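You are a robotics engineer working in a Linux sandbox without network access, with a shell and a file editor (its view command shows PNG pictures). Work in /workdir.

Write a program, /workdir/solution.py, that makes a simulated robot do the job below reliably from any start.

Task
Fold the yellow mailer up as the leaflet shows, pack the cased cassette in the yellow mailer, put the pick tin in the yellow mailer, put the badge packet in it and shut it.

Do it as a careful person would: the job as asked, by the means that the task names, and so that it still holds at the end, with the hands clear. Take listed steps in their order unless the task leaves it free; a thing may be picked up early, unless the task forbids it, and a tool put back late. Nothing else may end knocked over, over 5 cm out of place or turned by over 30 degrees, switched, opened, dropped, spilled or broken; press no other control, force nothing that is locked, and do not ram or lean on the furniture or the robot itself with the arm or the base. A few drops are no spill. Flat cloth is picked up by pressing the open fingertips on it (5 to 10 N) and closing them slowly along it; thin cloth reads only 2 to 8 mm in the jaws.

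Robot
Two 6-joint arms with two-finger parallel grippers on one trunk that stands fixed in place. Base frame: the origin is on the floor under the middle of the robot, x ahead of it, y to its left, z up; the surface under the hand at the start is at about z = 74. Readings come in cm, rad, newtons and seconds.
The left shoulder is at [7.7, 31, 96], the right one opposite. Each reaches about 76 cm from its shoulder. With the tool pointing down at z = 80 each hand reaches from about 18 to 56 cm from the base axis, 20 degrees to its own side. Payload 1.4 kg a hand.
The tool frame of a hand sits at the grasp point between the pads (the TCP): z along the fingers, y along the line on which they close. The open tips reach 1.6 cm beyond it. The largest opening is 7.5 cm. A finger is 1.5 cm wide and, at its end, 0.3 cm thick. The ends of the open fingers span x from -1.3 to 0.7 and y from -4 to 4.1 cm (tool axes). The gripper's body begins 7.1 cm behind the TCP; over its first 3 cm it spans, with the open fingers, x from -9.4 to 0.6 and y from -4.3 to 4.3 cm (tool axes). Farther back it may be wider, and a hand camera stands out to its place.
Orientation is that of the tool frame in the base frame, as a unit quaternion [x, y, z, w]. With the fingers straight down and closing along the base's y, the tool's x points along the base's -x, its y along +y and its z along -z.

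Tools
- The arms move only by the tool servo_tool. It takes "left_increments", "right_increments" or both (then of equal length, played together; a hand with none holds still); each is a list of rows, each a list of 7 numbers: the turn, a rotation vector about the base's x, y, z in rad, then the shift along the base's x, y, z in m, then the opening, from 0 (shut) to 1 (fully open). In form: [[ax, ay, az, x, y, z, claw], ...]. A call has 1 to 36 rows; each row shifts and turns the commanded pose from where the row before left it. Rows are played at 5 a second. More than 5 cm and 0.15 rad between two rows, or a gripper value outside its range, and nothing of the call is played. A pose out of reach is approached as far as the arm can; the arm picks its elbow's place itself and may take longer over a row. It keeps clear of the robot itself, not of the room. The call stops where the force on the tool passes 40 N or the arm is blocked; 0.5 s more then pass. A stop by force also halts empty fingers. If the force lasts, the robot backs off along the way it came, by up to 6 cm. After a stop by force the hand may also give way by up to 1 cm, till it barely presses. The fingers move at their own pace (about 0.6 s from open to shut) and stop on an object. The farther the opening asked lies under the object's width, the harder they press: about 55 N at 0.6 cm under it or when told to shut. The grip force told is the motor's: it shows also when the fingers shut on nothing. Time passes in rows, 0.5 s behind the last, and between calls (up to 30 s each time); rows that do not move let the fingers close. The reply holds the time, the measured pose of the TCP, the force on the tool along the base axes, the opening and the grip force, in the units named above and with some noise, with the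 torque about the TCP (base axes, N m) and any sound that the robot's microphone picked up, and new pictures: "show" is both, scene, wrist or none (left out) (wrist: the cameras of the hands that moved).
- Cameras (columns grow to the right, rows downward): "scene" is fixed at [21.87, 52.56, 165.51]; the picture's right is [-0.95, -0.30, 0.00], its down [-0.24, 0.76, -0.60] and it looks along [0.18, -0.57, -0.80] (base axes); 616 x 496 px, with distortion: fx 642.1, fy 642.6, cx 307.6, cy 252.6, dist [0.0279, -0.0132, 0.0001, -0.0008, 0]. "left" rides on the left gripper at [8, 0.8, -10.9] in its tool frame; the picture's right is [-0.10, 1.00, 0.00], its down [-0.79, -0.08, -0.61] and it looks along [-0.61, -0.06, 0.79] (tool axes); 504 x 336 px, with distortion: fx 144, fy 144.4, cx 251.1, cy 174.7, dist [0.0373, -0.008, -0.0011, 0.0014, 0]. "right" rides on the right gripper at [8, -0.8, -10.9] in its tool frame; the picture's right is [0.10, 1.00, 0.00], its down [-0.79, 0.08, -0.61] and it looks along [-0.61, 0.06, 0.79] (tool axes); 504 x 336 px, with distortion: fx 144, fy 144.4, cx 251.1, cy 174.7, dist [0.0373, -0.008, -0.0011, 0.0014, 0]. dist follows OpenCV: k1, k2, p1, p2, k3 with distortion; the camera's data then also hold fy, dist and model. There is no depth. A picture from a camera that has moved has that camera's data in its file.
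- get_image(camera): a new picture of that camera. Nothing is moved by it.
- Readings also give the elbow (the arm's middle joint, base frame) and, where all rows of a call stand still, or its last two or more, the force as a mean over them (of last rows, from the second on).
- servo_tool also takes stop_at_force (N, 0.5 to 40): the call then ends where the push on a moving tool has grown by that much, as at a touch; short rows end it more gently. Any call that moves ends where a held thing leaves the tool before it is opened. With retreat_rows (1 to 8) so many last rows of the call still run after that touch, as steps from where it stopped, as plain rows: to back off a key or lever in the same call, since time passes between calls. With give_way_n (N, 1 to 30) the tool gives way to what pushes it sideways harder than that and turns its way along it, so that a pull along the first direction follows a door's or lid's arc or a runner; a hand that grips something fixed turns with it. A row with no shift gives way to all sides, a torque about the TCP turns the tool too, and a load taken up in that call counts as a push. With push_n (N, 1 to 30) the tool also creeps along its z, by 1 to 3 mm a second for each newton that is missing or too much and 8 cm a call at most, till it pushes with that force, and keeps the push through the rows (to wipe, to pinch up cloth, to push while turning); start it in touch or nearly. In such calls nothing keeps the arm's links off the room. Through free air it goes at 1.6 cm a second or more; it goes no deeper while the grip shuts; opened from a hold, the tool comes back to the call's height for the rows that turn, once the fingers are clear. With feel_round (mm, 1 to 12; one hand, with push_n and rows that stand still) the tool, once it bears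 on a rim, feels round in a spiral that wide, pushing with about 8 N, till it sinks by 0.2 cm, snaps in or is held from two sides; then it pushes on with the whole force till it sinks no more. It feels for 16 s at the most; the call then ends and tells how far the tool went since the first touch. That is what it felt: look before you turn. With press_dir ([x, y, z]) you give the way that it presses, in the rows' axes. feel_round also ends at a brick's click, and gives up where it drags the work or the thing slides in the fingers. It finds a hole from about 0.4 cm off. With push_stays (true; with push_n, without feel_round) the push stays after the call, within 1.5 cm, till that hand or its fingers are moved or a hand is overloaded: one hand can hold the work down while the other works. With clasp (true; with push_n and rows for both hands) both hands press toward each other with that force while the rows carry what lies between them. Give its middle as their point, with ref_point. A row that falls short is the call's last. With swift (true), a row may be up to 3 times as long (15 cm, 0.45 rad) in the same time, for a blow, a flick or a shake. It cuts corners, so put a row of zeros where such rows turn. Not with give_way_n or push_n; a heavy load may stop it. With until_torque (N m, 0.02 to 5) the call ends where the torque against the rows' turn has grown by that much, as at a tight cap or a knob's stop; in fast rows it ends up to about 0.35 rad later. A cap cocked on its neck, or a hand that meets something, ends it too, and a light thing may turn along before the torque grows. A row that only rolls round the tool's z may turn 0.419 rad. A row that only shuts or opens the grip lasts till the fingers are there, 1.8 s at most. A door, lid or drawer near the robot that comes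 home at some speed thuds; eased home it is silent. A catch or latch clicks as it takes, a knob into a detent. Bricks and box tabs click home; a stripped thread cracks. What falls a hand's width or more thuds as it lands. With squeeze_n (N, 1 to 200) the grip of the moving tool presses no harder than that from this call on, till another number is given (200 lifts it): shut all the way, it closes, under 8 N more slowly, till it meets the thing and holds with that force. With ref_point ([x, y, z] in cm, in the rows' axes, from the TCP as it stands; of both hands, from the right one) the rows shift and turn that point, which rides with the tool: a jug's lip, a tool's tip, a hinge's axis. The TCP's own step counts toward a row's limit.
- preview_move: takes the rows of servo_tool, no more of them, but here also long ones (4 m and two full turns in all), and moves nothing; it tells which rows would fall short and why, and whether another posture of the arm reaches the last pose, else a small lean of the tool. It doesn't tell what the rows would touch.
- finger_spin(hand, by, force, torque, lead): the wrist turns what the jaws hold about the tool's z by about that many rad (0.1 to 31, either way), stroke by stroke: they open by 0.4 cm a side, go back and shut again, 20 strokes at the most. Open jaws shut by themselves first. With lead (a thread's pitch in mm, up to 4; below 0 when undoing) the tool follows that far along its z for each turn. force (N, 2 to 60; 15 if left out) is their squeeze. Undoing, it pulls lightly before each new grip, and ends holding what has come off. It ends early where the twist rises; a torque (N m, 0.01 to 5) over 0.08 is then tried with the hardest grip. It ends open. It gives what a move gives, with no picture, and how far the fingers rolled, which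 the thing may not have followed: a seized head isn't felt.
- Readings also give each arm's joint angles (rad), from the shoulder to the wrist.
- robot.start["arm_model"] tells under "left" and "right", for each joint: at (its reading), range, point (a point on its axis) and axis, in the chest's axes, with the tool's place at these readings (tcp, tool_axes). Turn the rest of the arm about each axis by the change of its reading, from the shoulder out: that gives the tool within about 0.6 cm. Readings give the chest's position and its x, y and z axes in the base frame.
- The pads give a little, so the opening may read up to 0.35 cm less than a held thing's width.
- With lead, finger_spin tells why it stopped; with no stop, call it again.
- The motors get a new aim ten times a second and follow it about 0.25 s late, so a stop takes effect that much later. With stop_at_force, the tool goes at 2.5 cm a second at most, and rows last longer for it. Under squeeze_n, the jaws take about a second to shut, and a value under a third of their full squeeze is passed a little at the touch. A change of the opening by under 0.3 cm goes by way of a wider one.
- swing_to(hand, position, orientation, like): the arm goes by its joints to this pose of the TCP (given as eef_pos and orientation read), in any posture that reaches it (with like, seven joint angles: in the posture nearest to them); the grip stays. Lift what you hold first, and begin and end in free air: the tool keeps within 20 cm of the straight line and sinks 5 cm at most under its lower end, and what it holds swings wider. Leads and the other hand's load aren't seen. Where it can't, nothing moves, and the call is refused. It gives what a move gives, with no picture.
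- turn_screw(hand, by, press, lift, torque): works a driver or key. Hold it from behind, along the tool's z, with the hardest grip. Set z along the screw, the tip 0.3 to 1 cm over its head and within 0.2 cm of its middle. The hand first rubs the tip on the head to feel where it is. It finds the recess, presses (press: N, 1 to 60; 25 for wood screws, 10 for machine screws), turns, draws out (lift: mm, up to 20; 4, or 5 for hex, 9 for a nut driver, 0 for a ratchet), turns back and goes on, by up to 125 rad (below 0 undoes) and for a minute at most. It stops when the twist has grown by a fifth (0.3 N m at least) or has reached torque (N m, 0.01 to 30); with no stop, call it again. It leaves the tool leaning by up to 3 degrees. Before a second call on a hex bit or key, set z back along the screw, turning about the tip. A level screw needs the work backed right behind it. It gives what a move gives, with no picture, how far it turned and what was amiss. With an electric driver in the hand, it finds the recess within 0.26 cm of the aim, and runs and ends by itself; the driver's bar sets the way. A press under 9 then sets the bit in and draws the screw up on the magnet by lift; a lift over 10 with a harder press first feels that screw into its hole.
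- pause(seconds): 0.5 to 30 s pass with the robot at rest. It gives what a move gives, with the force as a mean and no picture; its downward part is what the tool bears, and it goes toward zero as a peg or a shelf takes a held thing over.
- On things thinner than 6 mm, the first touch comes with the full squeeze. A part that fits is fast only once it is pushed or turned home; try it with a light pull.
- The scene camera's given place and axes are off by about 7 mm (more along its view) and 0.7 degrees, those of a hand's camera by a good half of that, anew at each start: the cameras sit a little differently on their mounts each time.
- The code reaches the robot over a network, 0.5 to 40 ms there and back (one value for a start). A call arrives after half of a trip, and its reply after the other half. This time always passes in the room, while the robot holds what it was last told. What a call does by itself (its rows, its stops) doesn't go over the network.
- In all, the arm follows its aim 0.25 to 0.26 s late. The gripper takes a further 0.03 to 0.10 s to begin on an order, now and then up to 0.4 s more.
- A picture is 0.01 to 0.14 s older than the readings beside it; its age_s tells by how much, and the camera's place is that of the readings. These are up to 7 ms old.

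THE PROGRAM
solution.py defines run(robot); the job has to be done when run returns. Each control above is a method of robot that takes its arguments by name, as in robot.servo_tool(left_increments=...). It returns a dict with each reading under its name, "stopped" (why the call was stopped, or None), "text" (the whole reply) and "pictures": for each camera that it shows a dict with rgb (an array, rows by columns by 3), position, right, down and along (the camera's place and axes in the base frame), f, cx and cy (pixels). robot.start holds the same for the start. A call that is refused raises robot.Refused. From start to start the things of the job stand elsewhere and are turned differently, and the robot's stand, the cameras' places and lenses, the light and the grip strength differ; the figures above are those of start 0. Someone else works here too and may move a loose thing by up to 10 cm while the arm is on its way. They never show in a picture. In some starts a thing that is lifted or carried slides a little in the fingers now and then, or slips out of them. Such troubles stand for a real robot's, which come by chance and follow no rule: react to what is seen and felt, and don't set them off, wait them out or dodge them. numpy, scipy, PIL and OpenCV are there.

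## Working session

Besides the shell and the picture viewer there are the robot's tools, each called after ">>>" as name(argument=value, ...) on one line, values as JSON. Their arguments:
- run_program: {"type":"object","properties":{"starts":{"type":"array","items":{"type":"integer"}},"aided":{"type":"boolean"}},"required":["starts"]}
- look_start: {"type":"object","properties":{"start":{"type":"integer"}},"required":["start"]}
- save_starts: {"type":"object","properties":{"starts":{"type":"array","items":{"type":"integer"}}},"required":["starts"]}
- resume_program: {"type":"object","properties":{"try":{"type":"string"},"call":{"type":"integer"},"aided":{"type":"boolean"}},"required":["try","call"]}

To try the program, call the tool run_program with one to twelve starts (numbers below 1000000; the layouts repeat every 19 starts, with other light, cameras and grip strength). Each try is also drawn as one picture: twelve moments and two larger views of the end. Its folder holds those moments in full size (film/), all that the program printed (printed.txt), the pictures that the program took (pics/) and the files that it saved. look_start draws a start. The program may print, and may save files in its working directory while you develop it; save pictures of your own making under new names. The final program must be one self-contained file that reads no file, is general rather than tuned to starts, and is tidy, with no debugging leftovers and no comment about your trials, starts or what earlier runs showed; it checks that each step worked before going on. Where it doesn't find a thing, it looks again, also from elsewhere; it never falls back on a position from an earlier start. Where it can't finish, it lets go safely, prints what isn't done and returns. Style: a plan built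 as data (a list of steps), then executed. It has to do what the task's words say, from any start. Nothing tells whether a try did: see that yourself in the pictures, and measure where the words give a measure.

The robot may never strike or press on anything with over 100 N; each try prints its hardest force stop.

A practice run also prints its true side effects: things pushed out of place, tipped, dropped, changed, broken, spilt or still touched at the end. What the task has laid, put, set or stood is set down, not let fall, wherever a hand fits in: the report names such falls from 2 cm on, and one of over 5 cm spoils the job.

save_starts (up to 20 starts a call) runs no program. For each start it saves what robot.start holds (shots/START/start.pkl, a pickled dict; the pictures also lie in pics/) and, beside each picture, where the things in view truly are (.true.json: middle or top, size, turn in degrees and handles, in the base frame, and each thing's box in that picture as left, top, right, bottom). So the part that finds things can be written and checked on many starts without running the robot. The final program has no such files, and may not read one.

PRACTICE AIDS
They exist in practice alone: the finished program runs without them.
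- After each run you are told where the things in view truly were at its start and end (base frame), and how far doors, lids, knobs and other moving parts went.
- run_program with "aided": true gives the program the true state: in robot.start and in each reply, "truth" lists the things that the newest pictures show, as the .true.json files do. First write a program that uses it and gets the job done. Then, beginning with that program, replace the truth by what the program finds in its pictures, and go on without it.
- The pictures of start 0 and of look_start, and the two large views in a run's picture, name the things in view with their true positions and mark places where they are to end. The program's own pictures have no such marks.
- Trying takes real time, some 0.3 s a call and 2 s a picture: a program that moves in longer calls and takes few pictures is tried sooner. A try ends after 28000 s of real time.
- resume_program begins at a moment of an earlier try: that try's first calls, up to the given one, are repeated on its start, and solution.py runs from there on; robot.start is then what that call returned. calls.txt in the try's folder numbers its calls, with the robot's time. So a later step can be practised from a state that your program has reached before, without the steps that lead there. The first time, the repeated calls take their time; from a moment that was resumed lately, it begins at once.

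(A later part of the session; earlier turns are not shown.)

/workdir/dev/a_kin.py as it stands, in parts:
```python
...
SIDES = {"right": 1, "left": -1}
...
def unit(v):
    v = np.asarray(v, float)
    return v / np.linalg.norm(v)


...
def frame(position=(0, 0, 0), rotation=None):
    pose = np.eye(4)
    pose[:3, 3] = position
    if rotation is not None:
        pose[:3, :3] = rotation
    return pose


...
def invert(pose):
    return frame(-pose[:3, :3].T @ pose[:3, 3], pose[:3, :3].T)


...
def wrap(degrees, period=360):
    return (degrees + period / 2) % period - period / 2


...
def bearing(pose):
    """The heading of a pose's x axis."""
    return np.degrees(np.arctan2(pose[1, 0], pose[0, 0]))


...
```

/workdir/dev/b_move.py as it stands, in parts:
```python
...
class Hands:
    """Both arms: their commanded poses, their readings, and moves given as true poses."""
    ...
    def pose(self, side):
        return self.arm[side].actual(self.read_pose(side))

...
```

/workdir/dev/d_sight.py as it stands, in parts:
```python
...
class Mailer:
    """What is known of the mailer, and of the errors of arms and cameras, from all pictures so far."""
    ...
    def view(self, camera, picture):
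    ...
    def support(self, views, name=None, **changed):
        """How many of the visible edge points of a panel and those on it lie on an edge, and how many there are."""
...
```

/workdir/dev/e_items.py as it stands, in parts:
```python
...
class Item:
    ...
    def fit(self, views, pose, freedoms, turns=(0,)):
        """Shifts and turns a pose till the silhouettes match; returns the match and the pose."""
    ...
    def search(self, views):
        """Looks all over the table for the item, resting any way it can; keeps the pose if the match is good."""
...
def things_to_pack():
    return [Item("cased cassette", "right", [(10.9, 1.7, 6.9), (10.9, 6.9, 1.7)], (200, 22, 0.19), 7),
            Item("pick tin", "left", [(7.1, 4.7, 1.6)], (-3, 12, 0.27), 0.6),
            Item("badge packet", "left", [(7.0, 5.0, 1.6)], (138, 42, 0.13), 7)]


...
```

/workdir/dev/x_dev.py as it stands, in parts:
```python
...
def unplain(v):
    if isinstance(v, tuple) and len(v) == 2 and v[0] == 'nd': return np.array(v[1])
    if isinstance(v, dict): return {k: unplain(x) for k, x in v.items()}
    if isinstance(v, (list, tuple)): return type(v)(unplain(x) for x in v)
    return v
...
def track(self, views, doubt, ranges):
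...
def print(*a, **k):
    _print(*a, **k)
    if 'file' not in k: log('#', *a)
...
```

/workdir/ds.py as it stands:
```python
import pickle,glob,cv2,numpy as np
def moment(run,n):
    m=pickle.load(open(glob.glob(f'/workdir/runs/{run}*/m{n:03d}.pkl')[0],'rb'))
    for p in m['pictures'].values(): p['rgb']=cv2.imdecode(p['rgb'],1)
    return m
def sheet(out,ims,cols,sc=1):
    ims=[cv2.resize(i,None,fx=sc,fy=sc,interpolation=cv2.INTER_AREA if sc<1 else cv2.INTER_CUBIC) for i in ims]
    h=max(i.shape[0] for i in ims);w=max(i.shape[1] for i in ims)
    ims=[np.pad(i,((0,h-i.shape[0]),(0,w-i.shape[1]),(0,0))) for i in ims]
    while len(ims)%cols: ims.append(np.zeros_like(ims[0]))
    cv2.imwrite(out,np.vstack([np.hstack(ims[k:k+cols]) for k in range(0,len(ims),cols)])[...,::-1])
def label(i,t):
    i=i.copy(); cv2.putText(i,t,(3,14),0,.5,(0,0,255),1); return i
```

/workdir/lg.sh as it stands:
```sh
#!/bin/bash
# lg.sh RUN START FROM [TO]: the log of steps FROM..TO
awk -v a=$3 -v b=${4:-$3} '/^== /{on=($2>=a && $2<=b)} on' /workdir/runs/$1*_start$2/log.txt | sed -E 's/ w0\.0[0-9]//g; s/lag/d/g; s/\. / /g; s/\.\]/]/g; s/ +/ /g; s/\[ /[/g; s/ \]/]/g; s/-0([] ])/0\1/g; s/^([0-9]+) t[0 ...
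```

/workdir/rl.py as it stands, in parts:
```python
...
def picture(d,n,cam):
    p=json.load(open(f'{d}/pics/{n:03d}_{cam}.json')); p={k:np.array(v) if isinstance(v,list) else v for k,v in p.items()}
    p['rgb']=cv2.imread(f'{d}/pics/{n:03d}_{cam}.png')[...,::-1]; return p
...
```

View /workdir/v.png

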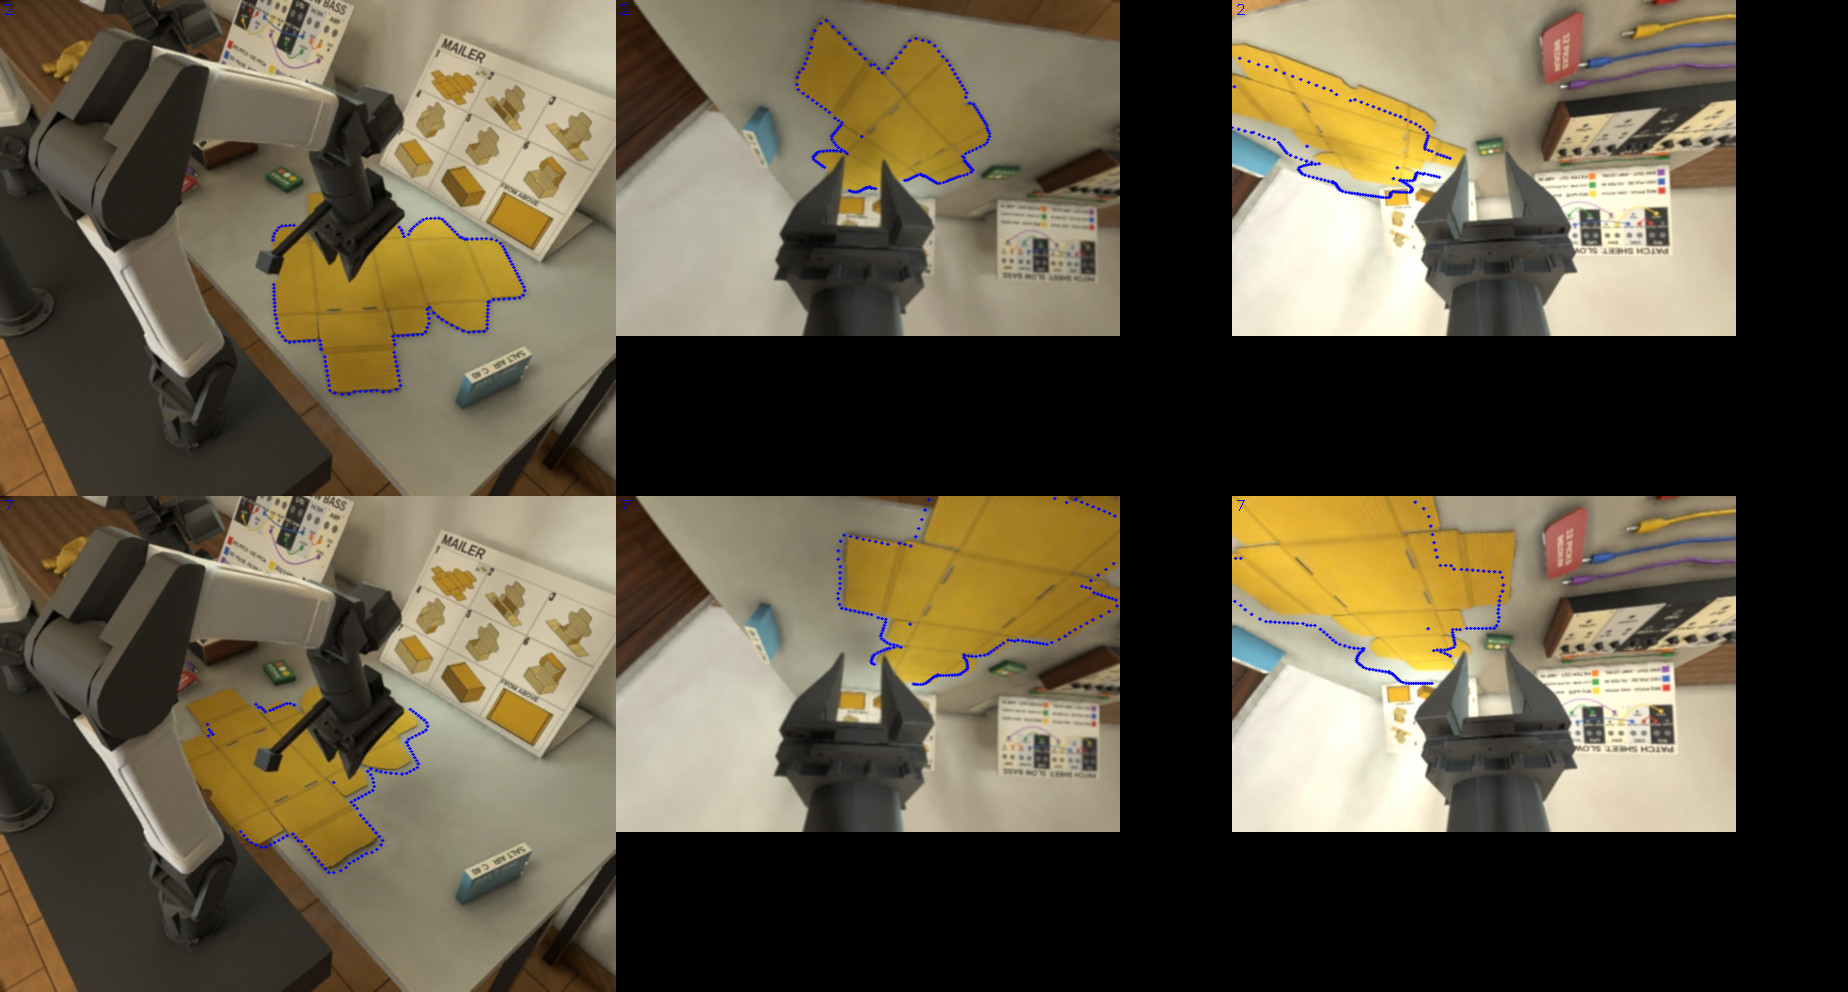

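```bash
cd /workdir && cat > t22.py <<'E'
import sys,glob,json,re,time
from rl import *
def tool_of(p,cam):
    sg=SIDES[cam]; r=unit([0.10*sg,1,0]); a=unit([-0.61,0.06*sg,0.79]); dn=unit(np.cross(a,r))
    mount=frame((8,-0.8*sg,-10.9),np.c_[r,dn,np.cross(r,dn)])
    return frame(p['position'],np.c_[p['right'],p['down'],p['along']])@invert(mount)
def load(d):
    st=unplain(pickle.load(open(d+'/states.pkl','rb'))[0])
    files=sorted((int(f.split('/')[-1].split('_')[0]),f.split('_')[-1][:-4]) for f in glob.glob(d+'/pics/*.png'))
    files=[f for f in files if f[0]>0][:18]
    sets=[]
    for k in range(6):
        P={c:picture(d,n,c) for n,c in files[3*k:3*k+3]}; R={}
        for c in SIDES:
            T=tool_of(P[c],c); R[c+'_eef_pos']=T[:3,3]; R[c+'_orientation']=Rotation.from_matrix(T[:3,:3]).as_quat(); R[c+'_gripper_width']=7.5
        sets.append((P,R))
    class Rb: start={**st['start'],**sets[0][1]}
    H=Hands(Rb); m=Mailer(H); V=[]
    for P,R in sets:
        H.reading=R; V+=[m.view(c,p) for c,p in P.items()]
    L=unplain(pickle.load(open(d+'/looks.pkl','rb'))[0])
    return m,V,L['truth']
def runs():
    seen=set()
    for d in sorted(glob.glob('runs/0[6-9]*_start*')+glob.glob('runs/1*_start*')):
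        s=d.split('start')[1]
        try:
            if s in seen or 0 not in pickle.load(open(d+'/states.pkl','rb')): continue
        except Exception: continue
        seen.add(s); yield d
if __name__=='__main__':
  for d in list(runs())[int(sys.argv[1])::2]:
    m,V,tr=load(d); t=tr['yellow mailer']
    m.search(V[:3],25,180); m.search(V[::2],12,40); p0=m.pose; out=d[5:]
    for mode in (0,1):
        m.pose=p0; m.errors=m.errors*0; m.certainty=Mailer(m.hands).certainty; t0=time.time()
        if mode: m.errors=m.fit(V,np.geomspace(6,0.5,14),(3,3,0.1,1,1,10))[0]
        ok=m.track(V,3 if not mode else 1,{})
        S=np.array([m.support([v]) for v in V]); s=[S[k::3,0].sum()/S[k::3,1].sum() for k in range(3)]
        out+=f' | {ok} sup '+' '.join(f'{x:.2f}' for x in s)+f' err {m.pose[:2,3]-t["centre"][:2]} {wrap(bearing(m.pose)-t["yaw"]):.1f}'
        if mode:
            for it in things_to_pack():
                k=it.search(V[:3]+V[-6:]); out+=f' {k:.2f}'+(f'{it.pose[:2,3]-tr[it.name]["centre"][:2]}' if it.name in tr and it.pose is not None else '')
    print(out,flush=True)
E
(python3 t22.py 0 & python3 t22.py 1; wait) | sed -E 's/ +/ /g'
```

```text
066_start0 | True sup 0.89 0.80 0.93 err [0.2 0.2] 0.2 | True sup 0.89 0.81 0.93 err [0.2 0.1] 0.2 0.81[0.1 0.3] 0.79[-0.1 0.1] 0.71[0. 0.1]
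066_start16 | True sup 0.88 0.94 0.72 err [-0.3 -0.6] 0.5 | True sup 0.95 0.94 0.86 err [-0.5 -0.8] 0.1 0.58[32.4 41.1] 0.92[-0.6 -0.6] 0.85[-0.5 -0.7]
066_start3 | True sup 0.94 0.82 0.79 err [-0.2 -0.2] -0.2 | True sup 0.94 0.83 0.79 err [-0.2 -0.2] -0.2 0.92[ 0. -0.1] 0.91[-0.3 -0.1] 0.84[-0.3 -0.1]
066_start8 | True sup 0.88 0.82 0.33 err [-0.5 -0.2] -0.4 | True sup 0.88 0.82 0.85 err [-0.8 -0.2] -0.5 0.93[-1. -0.] 0.86[-0.8 -0.2] 0.88[-0.7 -0.4]
068_start22 | True sup 0.92 0.87 0.85 err [ 0.3 -0.2] 0.1 | True sup 0.93 0.88 0.85 err [ 0.2 -0.2] 0.1 0.91[ 0.6 -0.1] 0.91[0.1 0.1] 0.94[ 0.1 -0.1]
068_start19 | True sup 0.90 0.94 0.83 err [0.2 0.3] 0.1 | True sup 0.90 0.94 0.83 err [0.2 0.3] 0.1 0.95[0.2 0. ] 0.76[ 0.1 -0.2] 0.69[0.1 0.1]
068_start35 | True sup 0.93 0.88 0.67 err [-0.4 -0.6] 0.0 | True sup 0.93 0.89 0.85 err [-0.7 -0.3] -0.1 0.93[-0.7 -0.3] 0.87[-0.8 -0.3] 0.87[-0.8 -0.3]
068_start27 | True sup 0.89 0.89 0.38 err [-1.1 -0.2] 0.1 | True sup 0.89 0.89 0.87 err [-1.2 -0.1] -0.0 0.88[-1. 0.2] 0.81[-1.3 0.1] 0.89[-1.3 -0. ]
070_start21 | True sup 0.80 0.89 0.85 err [-0.1 -0.2] -0.5 | True sup 0.81 0.89 0.87 err [ 0.1 -0.4] -0.5 0.86[ 0. -0.3] 0.91[ 0.3 -0.3] 0.86[ 0. -0.8]
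070_start20 | True sup 0.91 0.08 0.79 err [-0.7 -0.8] 0.1 | True sup 0.91 0.91 0.84 err [0.3 0.1] 0.8 0.94[0.6 0.1] 0.84[0.1 0.2] 0.93[-0. -0.]
071_start29 | True sup 0.97 0.34 0.92 err [-0.3 -0.3] -0.4 | True sup 0.97 0.91 0.92 err [-0.9 -0.7] -0.4 0.81[-1.2 -0.6] 0.85[-0.7 -0.7] 0.94[-0.8 -0.7]
070_start24 | True sup 0.95 0.89 0.93 err [-0.1 0.3] 0.3 | True sup 0.95 0.90 0.93 err [-0.2 0.3] 0.3 0.92[-0.2 0.5] 0.92[-0.2 0.2] 0.84[-0.3 0.3]
074_start32 | True sup 0.94 0.81 0.87 err [ 0.2 -0.1] -0.8 | True sup 0.94 0.81 0.87 err [ 0.3 -0.2] -0.8 0.88[-0.3 -0.2] 0.92[ 0.2 -0.4] 0.87[ 0.5 -0.2]
074_start41 | True sup 0.95 0.95 0.94 err [0.3 0.3] 0.1 | True sup 0.95 0.96 0.95 err [0.3 0.2] 0.1 0.90[0.4 0.1] 0.89[0.2 0.4] 0.90[0.2 0.4]
074_start26 | True sup 0.93 0.80 0.06 err [1.2 0.5] -0.6 | True sup 0.93 0.82 0.88 err [1.2 0. ] -0.7 0.88[0.7 0.1] 0.89[1.4 0. ] 0.91[1.3 0.2]
074_start39 | True sup 0.92 0.16 0.65 err [-1.2 0.7] 0.7 | True sup 0.92 0.86 0.87 err [-0.3 0.6] 1.0 0.83[-0. 0.4] 0.89[-0.6 0.8] 0.87[-0.6 0.5]
```

```bash
cd /workdir && ./lg.sh 074 39 8 9 | cut -c1-190 | head -60
```

```text
== 8 bend the back wall further call 165 t 194
166 1341>1314 R[9.1 10.8 9.9] d[-0.1 -0.1 0.4] F[-5 8 2] w3.00
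 LOOK16 pics..72 ok 0.72/415 0.5s M[38.6 1.6 73.6 -88.5] err[-0.6 0.4 0.5] 
170 1341>1316 R[8.7 10.5 4.3] d[0.3 -0.4 -0.2] F[-1 1 2] w3.00
171 1341>1317 R[8.8 10.4 4.2] d[0.2 -0.4 -0.1] F[0 0 2] w0.19 | rbe=91
172 1342>899 L[-16.7 -1 10.4] d[0.1 -0.1 0.3] F[1 1 -2] w7.46
173 1350 R[8.7 7.6 6.2] d[0.1 -0.1 0.1] F[1 0 2] w0.19 | bw=64 M[40.8 1.4 74.5 -87 3]
174 1352 R[8.9 10.6 5.4] d[0 0.1 0.2] F[5 -7 0] w0.19 | bw=32
175 1304>931 L[-16.2 -1.2 1.9] d[-0.3 -0.8 -0.4] F[0 -1 3] w7.46
176 1304>932 L[-16.3 -1.3 0] d[-0.2 -0.6 -2.1] F[-1 -6 20] w7.46
177 1357>1330 R[9 8.6 5.1] d[0 0 0.1] F[2 -2 0] w3.01 | bw=26
178 1357>1331 R[9 6.8 11] d[0 -0.1 0.7] F[-3 5 -2] w3.01
 LOOK17 pics..75 ok 0.73/490 0.6s M[40.5 1.8 73.8 -88.7] err[-0.4 0.5 0.3] bw=25(26)
# Not yet done: bend the back wall further.
182 1341>1314 R[8.9 9.4 11.8] d[0.1 -0.3 0] F[-3 7 3] w3.01 M[40.9 1.3 74.1 -89 0]
 LOOK18 pics..78 ok 0.71/471 0.5s M[40.3 1.6 73.7 -88.7] err[-0.6 0.3 0.3] rfe=-6(0)
186 1341>1316 R[8.8 9.4 5] d[0.2 -0.2 -0.2] F[0 1 1] w3.01
187 1341>1317 R[8.8 9.3 4.9] d[0.1 -0.2 -0.1] F[-1 1 1] w0.19
188 1342>899 L[-17.1 -0.9 10.6] d[0.2 0.1 0] F[0 0 -3] w7.46
189 1350 R[8.6 5.4 5.8] d[0.1 -0.3 0.1] F[0 -1 3] w0.19 | bw=69 M[41.1 1.5 74.5 -87 3]
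190 1352 R[8.9 8.6 5.4] d[-0.1 0.1 0.2] F[0 -1 -1] w0.19 | bw=36
191 1304>931 L[-16.6 -1.2 2] d[0.1 -0.7 -0.5] F[1 2 0] w7.46
192 1304>932 L[-16.5 -1.3 0] d[0 -0.6 -2.1] F[-3 -7 21] w7.46
193 1357>1330 R[9 8.3 5.1] d[0 0 0.1] F[0 0 0] w3.00 | bw=30 M[41.1 1.3 74.1 -89 0]
194 1357>1331 R[8.9 6.6 11.1] d[0.1 -0.1 0.8] F[2 -3 -1] w3.00
 LOOK19 pics..81 ok 0.71/482 0.7s M[40.6 1.8 73.9 -88.5] err[-0.5 0.5 0.5] bw=31(30)
== 9 raise the back wall halfway call 197 t 230
198 1341>1314 R[8.9 8.9 12.2] d[0.1 -0.2 -0.1] F[-3 5 1] w3.00
 LOOK20 pics..84 ok 0.70/472 0.5s M[40.7 1.7 73.9 -88.6] err[-0.4 0.4 0.4] 
202 1341>1316 R[8.9 8.7 5.1] d[0.1 -0.1 0] F[-1 1 1] w3.00
203 1341>1317 R[8.9 8.7 4.8] d[0.1 0 0.2] F[1 0 1] w0.20
204 1342>899 L[-16.8 -1.3 10.5] d[-0.1 0 0.1] F[1 1 -3] w7.46
205 1350 R[8.7 5.4 5.6] d[0.2 -0.2 0] F[0 0 2] w0.20 | bw=72 M[42 1.5 74.6 -87 4]
206 1352 R[9 8.8 5.2] d[-0.1 0.1 0.3] F[3 -5 0] w0.20 | bw=38 M[42.1 1.4 74.2 -90 0]
207 1304>931 L[-16.4 -1.9 1.7] d[-0.1 -0.1 -0.2] F[1 -1 4] w7.46
208 1304>932 L[-16.3 -1.7 0.1] d[-0.2 -0.2 -2.2] F[-2 -7 21] w7.46
209 1357>1330 R[8.9 8 5.2] d[0.1 0 0.1] F[0 -1 0] w2.97 | bw=33
210 1357>1331 R[9.2 6.5 11.2] d[-0.2 -0.1 0.8] F[0 0 -2] w2.97
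 LOOK21 pics..87 ok 0.72/466 0.7s M[41.7 1.9 73.9 -89.1] err[-0.4 0.5 0.9] bw=33(33)
# Not yet done: raise the back wall halfway.
214 1341>1314 R[9 8.6 12.4] d[0 -0.2 -0.2] F[-4 5 2] w2.97
 LOOK22 pics..90 ok 0.69/475 0.6s M[41.5 1.7 73.7 -89.1] err[-0.6 0.3 0.9] 
218 1341>1316 R[8.8 8.7 5.2] d[0.1 -0.2 -0.1] F[1 -3 1] w2.97
219 1341>1317 R[8.8 8.6 5.1] d[0.1 -0.2 0] F[-1 1 1] w0.19
220 1342>899 L[-16.9 -0.9 10.2] d[0 -0.2 0.4] F[2 2 -2] w7.46
221 1350 R[8.6 4.6 5.8] d[0.1 -0.3 -0.1] F[1 0 1] w0.21 | bw=75 M[42.2 1.5 74.7 -88 5]
222 1352 R[8.9 8 5.4] d[-0.1 0 0.3] F[4 -9 -1] w0.21 | bw=40 M[42.2 1.3 74.2 -90 1]
223 1304>931 L[-16.2 -1.7 1.6] d[-0.3 -0.3 -0.1] F[-1 0 2] w7.46
224 1304>932 L[-16.4 -1.7 0.1] d[-0.1 -0.3 -2.2] F[-2 -7 23] w7.46
225 1357>1330 R[9 7.9 5.2] d[0 -0.1 0.2] F[0 1 0] w3.00 | bw=35
226 1357>1331 R[9.1 6.5 11.3] d[-0.2 -0.2 0.8] F[-3 6 0] w3.00
 LOOK23 pics..93 ok 0.71/460 0.7s M[41.9 1.9 73.9 -89.1] err[-0.4 0.6 0.9] bw=35(35)
# Not yet done: raise the back wall halfway.
230 1341>1314 R[8.9 8.1 12] d[0.1 0 0.3] F[-4 7 1] w3.00
 LOOK24 pics..96 ok 0.61/473 0.5s M[41.5 1.6 73.7 -89] err[-0.8 0.3 1] rfe=-6(0)
234 1341>1316 R[8.7 8.5 5.4] d[0.2 -0.2 -0.2] F[-1 4 0] w3.00
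235 1341>1317 R[8.7 8.5 5.2] d[0.2 -0.3 0] F[0 -2 0] w0.20
236 1342>899 L[-16.5 -1.1 10.4] d[-0.5 0 0.2] F[-3 -3 -2] w7.46
237 1350 R[8.4 4.3 5.9] d[0.2 -0.3 -0.3] F[-1 -1 1] w0.20 | bw=76 M[42.2 1.6 74.9 -88 7]
238 1352 R[8.6 7.7 5.6] d[0.1 0.2 0.2] F[6 -10 0] w0.20 | bw=40 M[42.2 1.5 74.4 -90 1]
```

```bash
cd /workdir && ./lg.sh 074 41 11 | cut -c1-190 | head -14;  ./lg.sh 074 41 13 | cut -c1-190 | head -90
```

```text
== 11 fold the right front ear in call 202 t 266
203 1447>931 L[-15.9 -2 4.1] d[-0.4 2.1 -2.6] F[2 4 0] w7.51
204 1447>932 L[-16 -1.9 1] d[-0.3 2 -2.6] F[1 0 1] w7.51
205 1448>899 R[4.6 2.2 13.7] d[0.4 -0.3 -3.3] F[0 -1 -2] w1.50
206 1450 R[12.5 -7.3 15.3] d[0.4 -0.5 -3.5] F[0 2 1] w4.00
 LOOK21 pics..87 ok 0.82/499 0.5s M[37.9 -6.5 74.1 -93.9] err[0.2 0.4 0.1] 
210 1454 R[12.4 -6.6 8.6] d[0.5 -0.3 -3.7] F[0 -1 1] w4.00
211 1455 R[12.1 -4.4 8.7] d[0.4 -0.2 -3.5] F[1 -1 0]
# Trouble (fold the right front ear in): the right fingers read 0.0 cm.
212 1775>1764 R[11.8 -4.1 12.1] d[0.4 -0.3 -3.4] F[0 1 -1] w3.00
213 1775>1766 R[11.8 -4.6 15.9] d[0.4 -0.2 -3.2] F[1 0 -4] w3.00
214 1775>1764 L[-15.7 -4 3.2] d[-0.1 2.2 -2] F[1 1 -1] w7.51
215 1775>1766 L[-16 -4.2 7.2] d[-0.2 2.2 -2.1] F[0 0 -3] w7.51
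216 1767>963 R[20.4 -2.6 20.3] d[0.3 -0.2 -3.4] F[-1 1 0] w4.01 L[-20.8 -7.7 19.2] d[-0.2 2 -2.3] F[1 2 1] w4.00
== 13 roll the left wall in call 254 t 342
255 1304>931 L[-16.1 -2.1 1.6] d[-0.3 0.1 -0.1] F[-2 -3 3] w7.50
256 1304>932 L[-16.2 -2 0.2] d[-0.3 0 -2.3] F[-2 -7 19] w7.50
257 1312>899 R[16.5 -0.1 10] d[0 0.2 0.4] F[3 -3 -2] w7.46
258 1471>1314 R[9.2 8.4 12.1] d[-0.1 -0.1 0] F[2 -4 -1] w3.06
 LOOK27 pics..105 ok 0.81/527 0.5s M[38 -6.5 74 -93.6] err[0.3 0.4 0.4] 
262 1471>1316 R[9.1 8.3 5.5] d[0 0 -0.4] F[-1 3 1] w3.06
263 1471>1317 R[9 8.2 5.4] d[0.1 0 -0.3] F[-1 -1 1] w0.23
264 1573>1472 R[9 2.8 4.9] d[0.1 -0.2 -0.3] F[0 0 5] w0.23 | bw=92
265 1475>899 L[-16.5 -2 7.3] d[0 0.1 0.3] F[2 0 -2] w7.50
 LOOK28 pics..108 ok 0.82/601 0.4s M[38.4 -6.5 73.9 -93.1] err[0.4 0.4 -0.1] bw=92(92)
269 1520>1502 R[9.7 2.9 5.2] d[0.1 -0.3 -0.4] F[1 -1 -3] w0.23 L[-26.6 0.4 8.8] d[0 0.2 0.2] F[0 3 1] | row=8 bw=89 M[38.2 -7 75.4 -94 8]
270 1520>1503 L[-22.5 0.9 1.4] d[0.7 -0.3 0] F[-2 0 2]
271 1520>1504 R[9.6 2.9 5.2] d[-0.5 -0.3 -0.3] F[3 1 1] w0.23 L[-19.7 0.4 4.7] d[0.3 0.2 0.5] F[-2 -1 -4] | liw=8 lwt=9 row=1 low=22 M[38.1 -7.8 74.2 -93 0]
272 1520>1505 L[-9.7 0.5 10.6] d[0.4 0.1 0.3] F[-2 0 1] | liw=5 lwt=5 low=82 lbe=89
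 LOOK29 pics..111 ok 0.87/525 0.4s M[38.1 -7.6 74 -92] err[0.1 0.3 0] low=82(82)
276 1574>1521 L[-8.6 0.9 8.3] d[0 -0.3 -0.5] F[-4 -3 1] w6.15 | liw=14 lwt=36 low=90
277 1574>1525 L[-7.5 1 4] d[-0.9 -0.4 -0.6] F[-1 -1 2] w5.60 | liw=72 lwt=65
278 1579>1540 L[-9.4 1.2 3.4] d[-0.5 -0.6 -0.7] F[3 2 1] w1.67 g8 | liw=118 lwt=61
279 1579>1542 L[-9 1.2 4] d[-0.9 -0.6 -1.3] F[-6 -4 6] w1.28 g57 | rbe=95
280 1579>1543 L[-8.8 0.6 3.3] d[-0.1 -0.1 -0.2] F[3 2 0] w0.82 g55 M[37.6 -8.2 74.2 -90 0]
281 1579>1545 L[-8.8 0.6 3.2] d[0 0 -0.2] F[-1 0 0] w1.04 g2
282 1579>1547 L[-8.8 0.9 1.4] d[-0.1 -0.6 -2.4] F[-2 -3 11] w1.02 g2 | liw=113 lwt=66
283 1579>1547 L[-8.8 0.9 1.4] d[-0.1 -0.8 -3] F[-3 -4 15] w1.04 g2
284 1579>1547 L[-8.7 0.9 1.3] d[-0.1 -1 -3.7] F[-4 -4 21] w1.05 g3 | liw=110 lwt=69
285 1579>1547 L[-8.7 0.9 1.3] d[-0.1 -1.1 -4.4] F[-6 -5 25] w1.05 g3
286 1579>1550 L[-9 1 1.6] d[0.1 -0.4 1] F[-1 0 0] w1.00 g2 | liw=114 lwt=66 STOP stopped in row 6 (left hand): the held thing left the tool; the co
287 1579>1550 R[8.1 2.8 5.2] d[-0.1 -0.2 -0.4] F[0 0 0] w0.19 L[-9.4 0.2 1.8] d[0.5 0.3 0.7] F[-3 -3 0] w1.04 g3 M[37.2 -7.7 74.2 -88 1]
288 1579>1542 L[-9.3 0.3 1.8] d[0.4 0.3 0.7] F[0 1 0] w0.86 g47
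289 1579>1543 L[-9.3 0.3 1.9] d[0.4 0.2 1.1] F[0 1 -4] w0.86 g47
290 1579>1545 L[-9.2 0.3 2.4] d[0.2 0.2 0.6] F[0 0 0] w0.95 g5 | liw=119 lwt=61
291 1579>1547 L[-9.1 0.8 1.3] d[0.2 -0.5 -2.3] F[-4 -4 12] w0.96 g5 | liw=114 lwt=66
292 1579>1547 L[-9.1 0.8 1.3] d[0.2 -0.7 -2.9] F[-4 -6 17] w0.95 g5
293 1579>1547 L[-9 0.8 1.3] d[0.1 -0.9 -3.6] F[-4 -5 21] w0.96 g5 | liw=109 lwt=71
294 1579>1547 L[-9 0.8 1.2] d[0.1 -1.1 -4.3] F[-5 -7 25] w0.96 g4 | liw=105 lwt=75
295 1579>1550 L[-9.3 0.7 1.7] d[0.4 -0.1 0.8] F[0 0 0] w0.95 g7 | liw=109 lwt=71
296 1579>1542 L[-9.3 0.8 1.8] d[0.4 -0.2 0.7] F[1 2 0] w0.85 g57
297 1579>1543 L[-9.5 0.7 2] d[0.6 -0.2 1] F[-1 0 0] w0.85 g57
298 1579>1545 L[-9.4 0.5 1.9] d[0.4 0.1 1.1] F[1 0 1] w1.13 g1 | liw=113 lwt=65
299 1579>1547 L[-9.2 0.6 1.2] d[0.3 -0.3 -2.2] F[0 0 12] w1.17 g2 | liw=109 lwt=69
300 1579>1547 L[-9.2 0.6 1.2] d[0.3 -0.5 -2.9] F[-5 -4 16] w1.18 g2
301 1579>1547 L[-9.2 0.6 1.2] d[0.3 -0.7 -3.6] F[-5 -6 21] w1.22 g3
302 1579>1547 L[-9.2 0.7 1.2] d[0.3 -0.9 -4.2] F[-6 -7 27] w1.23 g4
303 1579>1550 L[-9.3 0.3 1.9] d[0.4 0.3 0.7] F[-2 0 -4] w1.16
# Trouble (roll the left wall in): the tabs of the left wall do not click home.
304 1775>1764 R[8 2.8 5.2] d[0 0 0] F[0 0 1] w3.00 | liw=113 lwt=65 rbe=90 bw=82
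305 1775>1766 R[7.7 -0.5 7.1] d[0.2 -0.1 0.1] F[-2 5 -6] w3.00
306 1775>1764 L[-9.4 0.4 1.9] d[0 -0.1 0] F[1 0 0] w2.95 | liw=104 lwt=59 M[37 -6.9 74.2 -89 0]
307 1775>1766 L[-9.2 -1.8 5] d[-0.1 0 0.3] F[2 2 -2] w2.95 g1 M[35.1 -6.5 76.2 -88 6]
308 1767>963 R[19.2 -3.7 17.2] d[0.1 0.3 0.1] F[-1 -7 -3] w4.02 L[-22.6 -4.6 16.7] d[0 -0.2 0] F[3 2 0] w3.94 | liw=66 lwt=35 low=52 lbe=81 bw=46 M[28.1 7 78 -99 41]
309 257>1873 R[19.4 -3.5 17.2] d[0 0.1 0] F[0 0 1] w4.02
310 257>1873 L[-22.5 -4.7 16.7] d[-0.1 -0.1 0.1] F[1 2 0] w3.94
 LOOK30 pics..114 ok 0.83/527 3.3s M[26.9 7.5 74 -98.8] err[-1.2 0.5 0.2] bw=45(46) low=50(52) lwt=59(35) liw=41(66)
# Not yet done: roll the left wall in.
314 1471>1314 R[9 10.9 10.4] d[0 -0.1 -0.1] F[3 -1 -1] w2.99
 LOOK31 pics..117 ok 0.86/582 0.5s M[26.8 7.7 74 -98.8] err[-1.3 0.7 0.2] lwt=60(35) liw=42(66)
318 1471>1316 R[9 10.8 3.6] d[0 -0.1 -0.3] F[-1 0 1] w2.99
319 1471>1317 R[9 10.7 3.7] d[0 -0.1 -0.4] F[0 -1 1] w0.20
320 1471>1322 R[9 7.7 5.9] d[0 -0.7 -0.2] F[-1 1 3] w0.20 M[26.5 7.2 74.2 -99 1] !right hand out of reach, row 9 (row 9: the arm would meet the robot's body; short by 0.6 c
# Trouble (roll the left wall in): the arms fell short with the right hand.
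321 1775>1764 R[9 7.6 5.8] d[0 0 0.1] F[0 0 0] w3.00
322 1775>1764 L[-8.5 6.2 16.8] d[0.1 0.1 0] F[0 -2 0] w4.96
323 1767>963 R[33 12.5 16.9] d[0 0.1 0.2] F[0 -2 -1] w4.00 L[-8.5 6.2 16.8] d[0 0 0.1] F[0 0 0] w3.96
324 257>1873 R[33.1 12.6 17.1] d[0 0 0.1] F[0 -3 -3] w4.00
325 257>1873 L[-8.5 6.2 16.8] d[0 0 0.1] F[1 0 0] w3.96
 LOOK32 pics..120 ok 0.84/467 1.7s M[26.7 7.5 74 -98.2] err[0.2 0.3 -0.2] bw=43(44) low=49(51) lwt=54(35) liw=46(66)
# Not yet done: roll the left wall in.
329 1471>1314 R[9.1 7.4 12.4] d[-0.2 -0.2 0] F[1 0 0] w3.01
 LOOK33 pics..123 ok 0.81/546 0.5s M[26.5 7.5 74.1 -98.1] err[0 0.3 -0.1] lwt=53(35) liw=46(66)
333 1471>1316 R[8.9 7.3 5.7] d[0 -0.1 -0.3] F[0 0 1] w3.01
334 1471>1317 R[8.9 7.3 5.7] d[0 -0.1 -0.3] F[0 -1 1] w0.20
335 1573>1472 R[8.9 4.7 5.8] d[0 -2.6 -1.6] F[-1 1 4] w0.20 | bw=71 !right hand out of reach, row 8 (row 8: the arm would meet the robot's body; short by 0.5 c
# Trouble (roll the left wall in): the arms fell short with the right hand.
336 1775>1764 R[8.9 4.6 5.7] d[-0.1 0 0.1] F[1 0 1] w2.97 | bw=39 M[27.5 7 77.4 -99 33]
337 1775>1766 R[9.1 2.6 8.7] d[-0.2 0.2 0.6] F[0 0 -2] w2.97
338 1775>1764 L[-8.6 6.1 16.9] d[0 0 0] F[1 0 -1] w4.95
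339 1767>963 R[33.1 11.9 17] d[-0.1 0.2 0.3] F[1 0 -1] w4.00 L[-8.6 6.1 16.9] d[0 0.1 0] F[1 0 -1] w3.98
340 257>1873 R[32.9 12 17.3] d[0.1 0 0] F[2 -5 -3] w4.00
341 257>1873 L[-8.6 6.1 16.9] d[0 0 0] F[1 0 -1] w3.98
 LOOK34 pics..126 ok 0.84/564 1.7s M[26.8 7.6 74 -98.4] err[-0.7 0.6 0.6] bw=38(39) low=49(51) lwt=58(35) liw=44(66)
# Not yet done: roll the left wall in.
345 1471>1314 R[9 10.9 10.3] d[-0.1 -0.2 0] F[3 -3 0] w3.01
 LOOK35 pics..129 ok 0.85/604 0.5s M[26.7 7.6 74.1 -98.3] err[-0.8 0.6 0.7] lwt=57(35) liw=44(66)
349 1471>1316 R[9.1 11 3.6] d[-0.1 -0.3 -0.3] F[0 1 2] w3.01
350 1471>1317 R[9 10.9 3.5] d[-0.1 -0.1 -0.3] F[0 1 1] w0.22
351 1471>1322 R[8.9 7.8 5.8] d[0 0.1 -0.3] F[6 -1 1] w0.22 | bw=42 M[26.4 7.1 74.2 -98 0]
352 1304>931 L[-17.5 -2.5 1.7] d[1 0.5 -0.2] F[-3 -1 3] w7.49 | liw=93 lwt=64 low=0 rbe=94 lfe=79 M[26.2 5.7 74.1 -96 0]
353 1304>932 L[-17.2 -2.6 0.4] d[0.7 0.6 -2.5] F[-8 -3 31] w7.45 | liw=117 lfe=84
354 1325>1330 R[9.6 8.1 5.9] d[-0.6 -0.3 -0.3] F[0 0 1] w2.98 | rbe=90
355 1325>1331 R[9.4 8 5.9] d[-0.4 -2.5 5.8] F[-1 1 0] w2.98 !right hand out of reach, row 1 (row 1: the arm would meet the robot's body; short by 1.1 c
```

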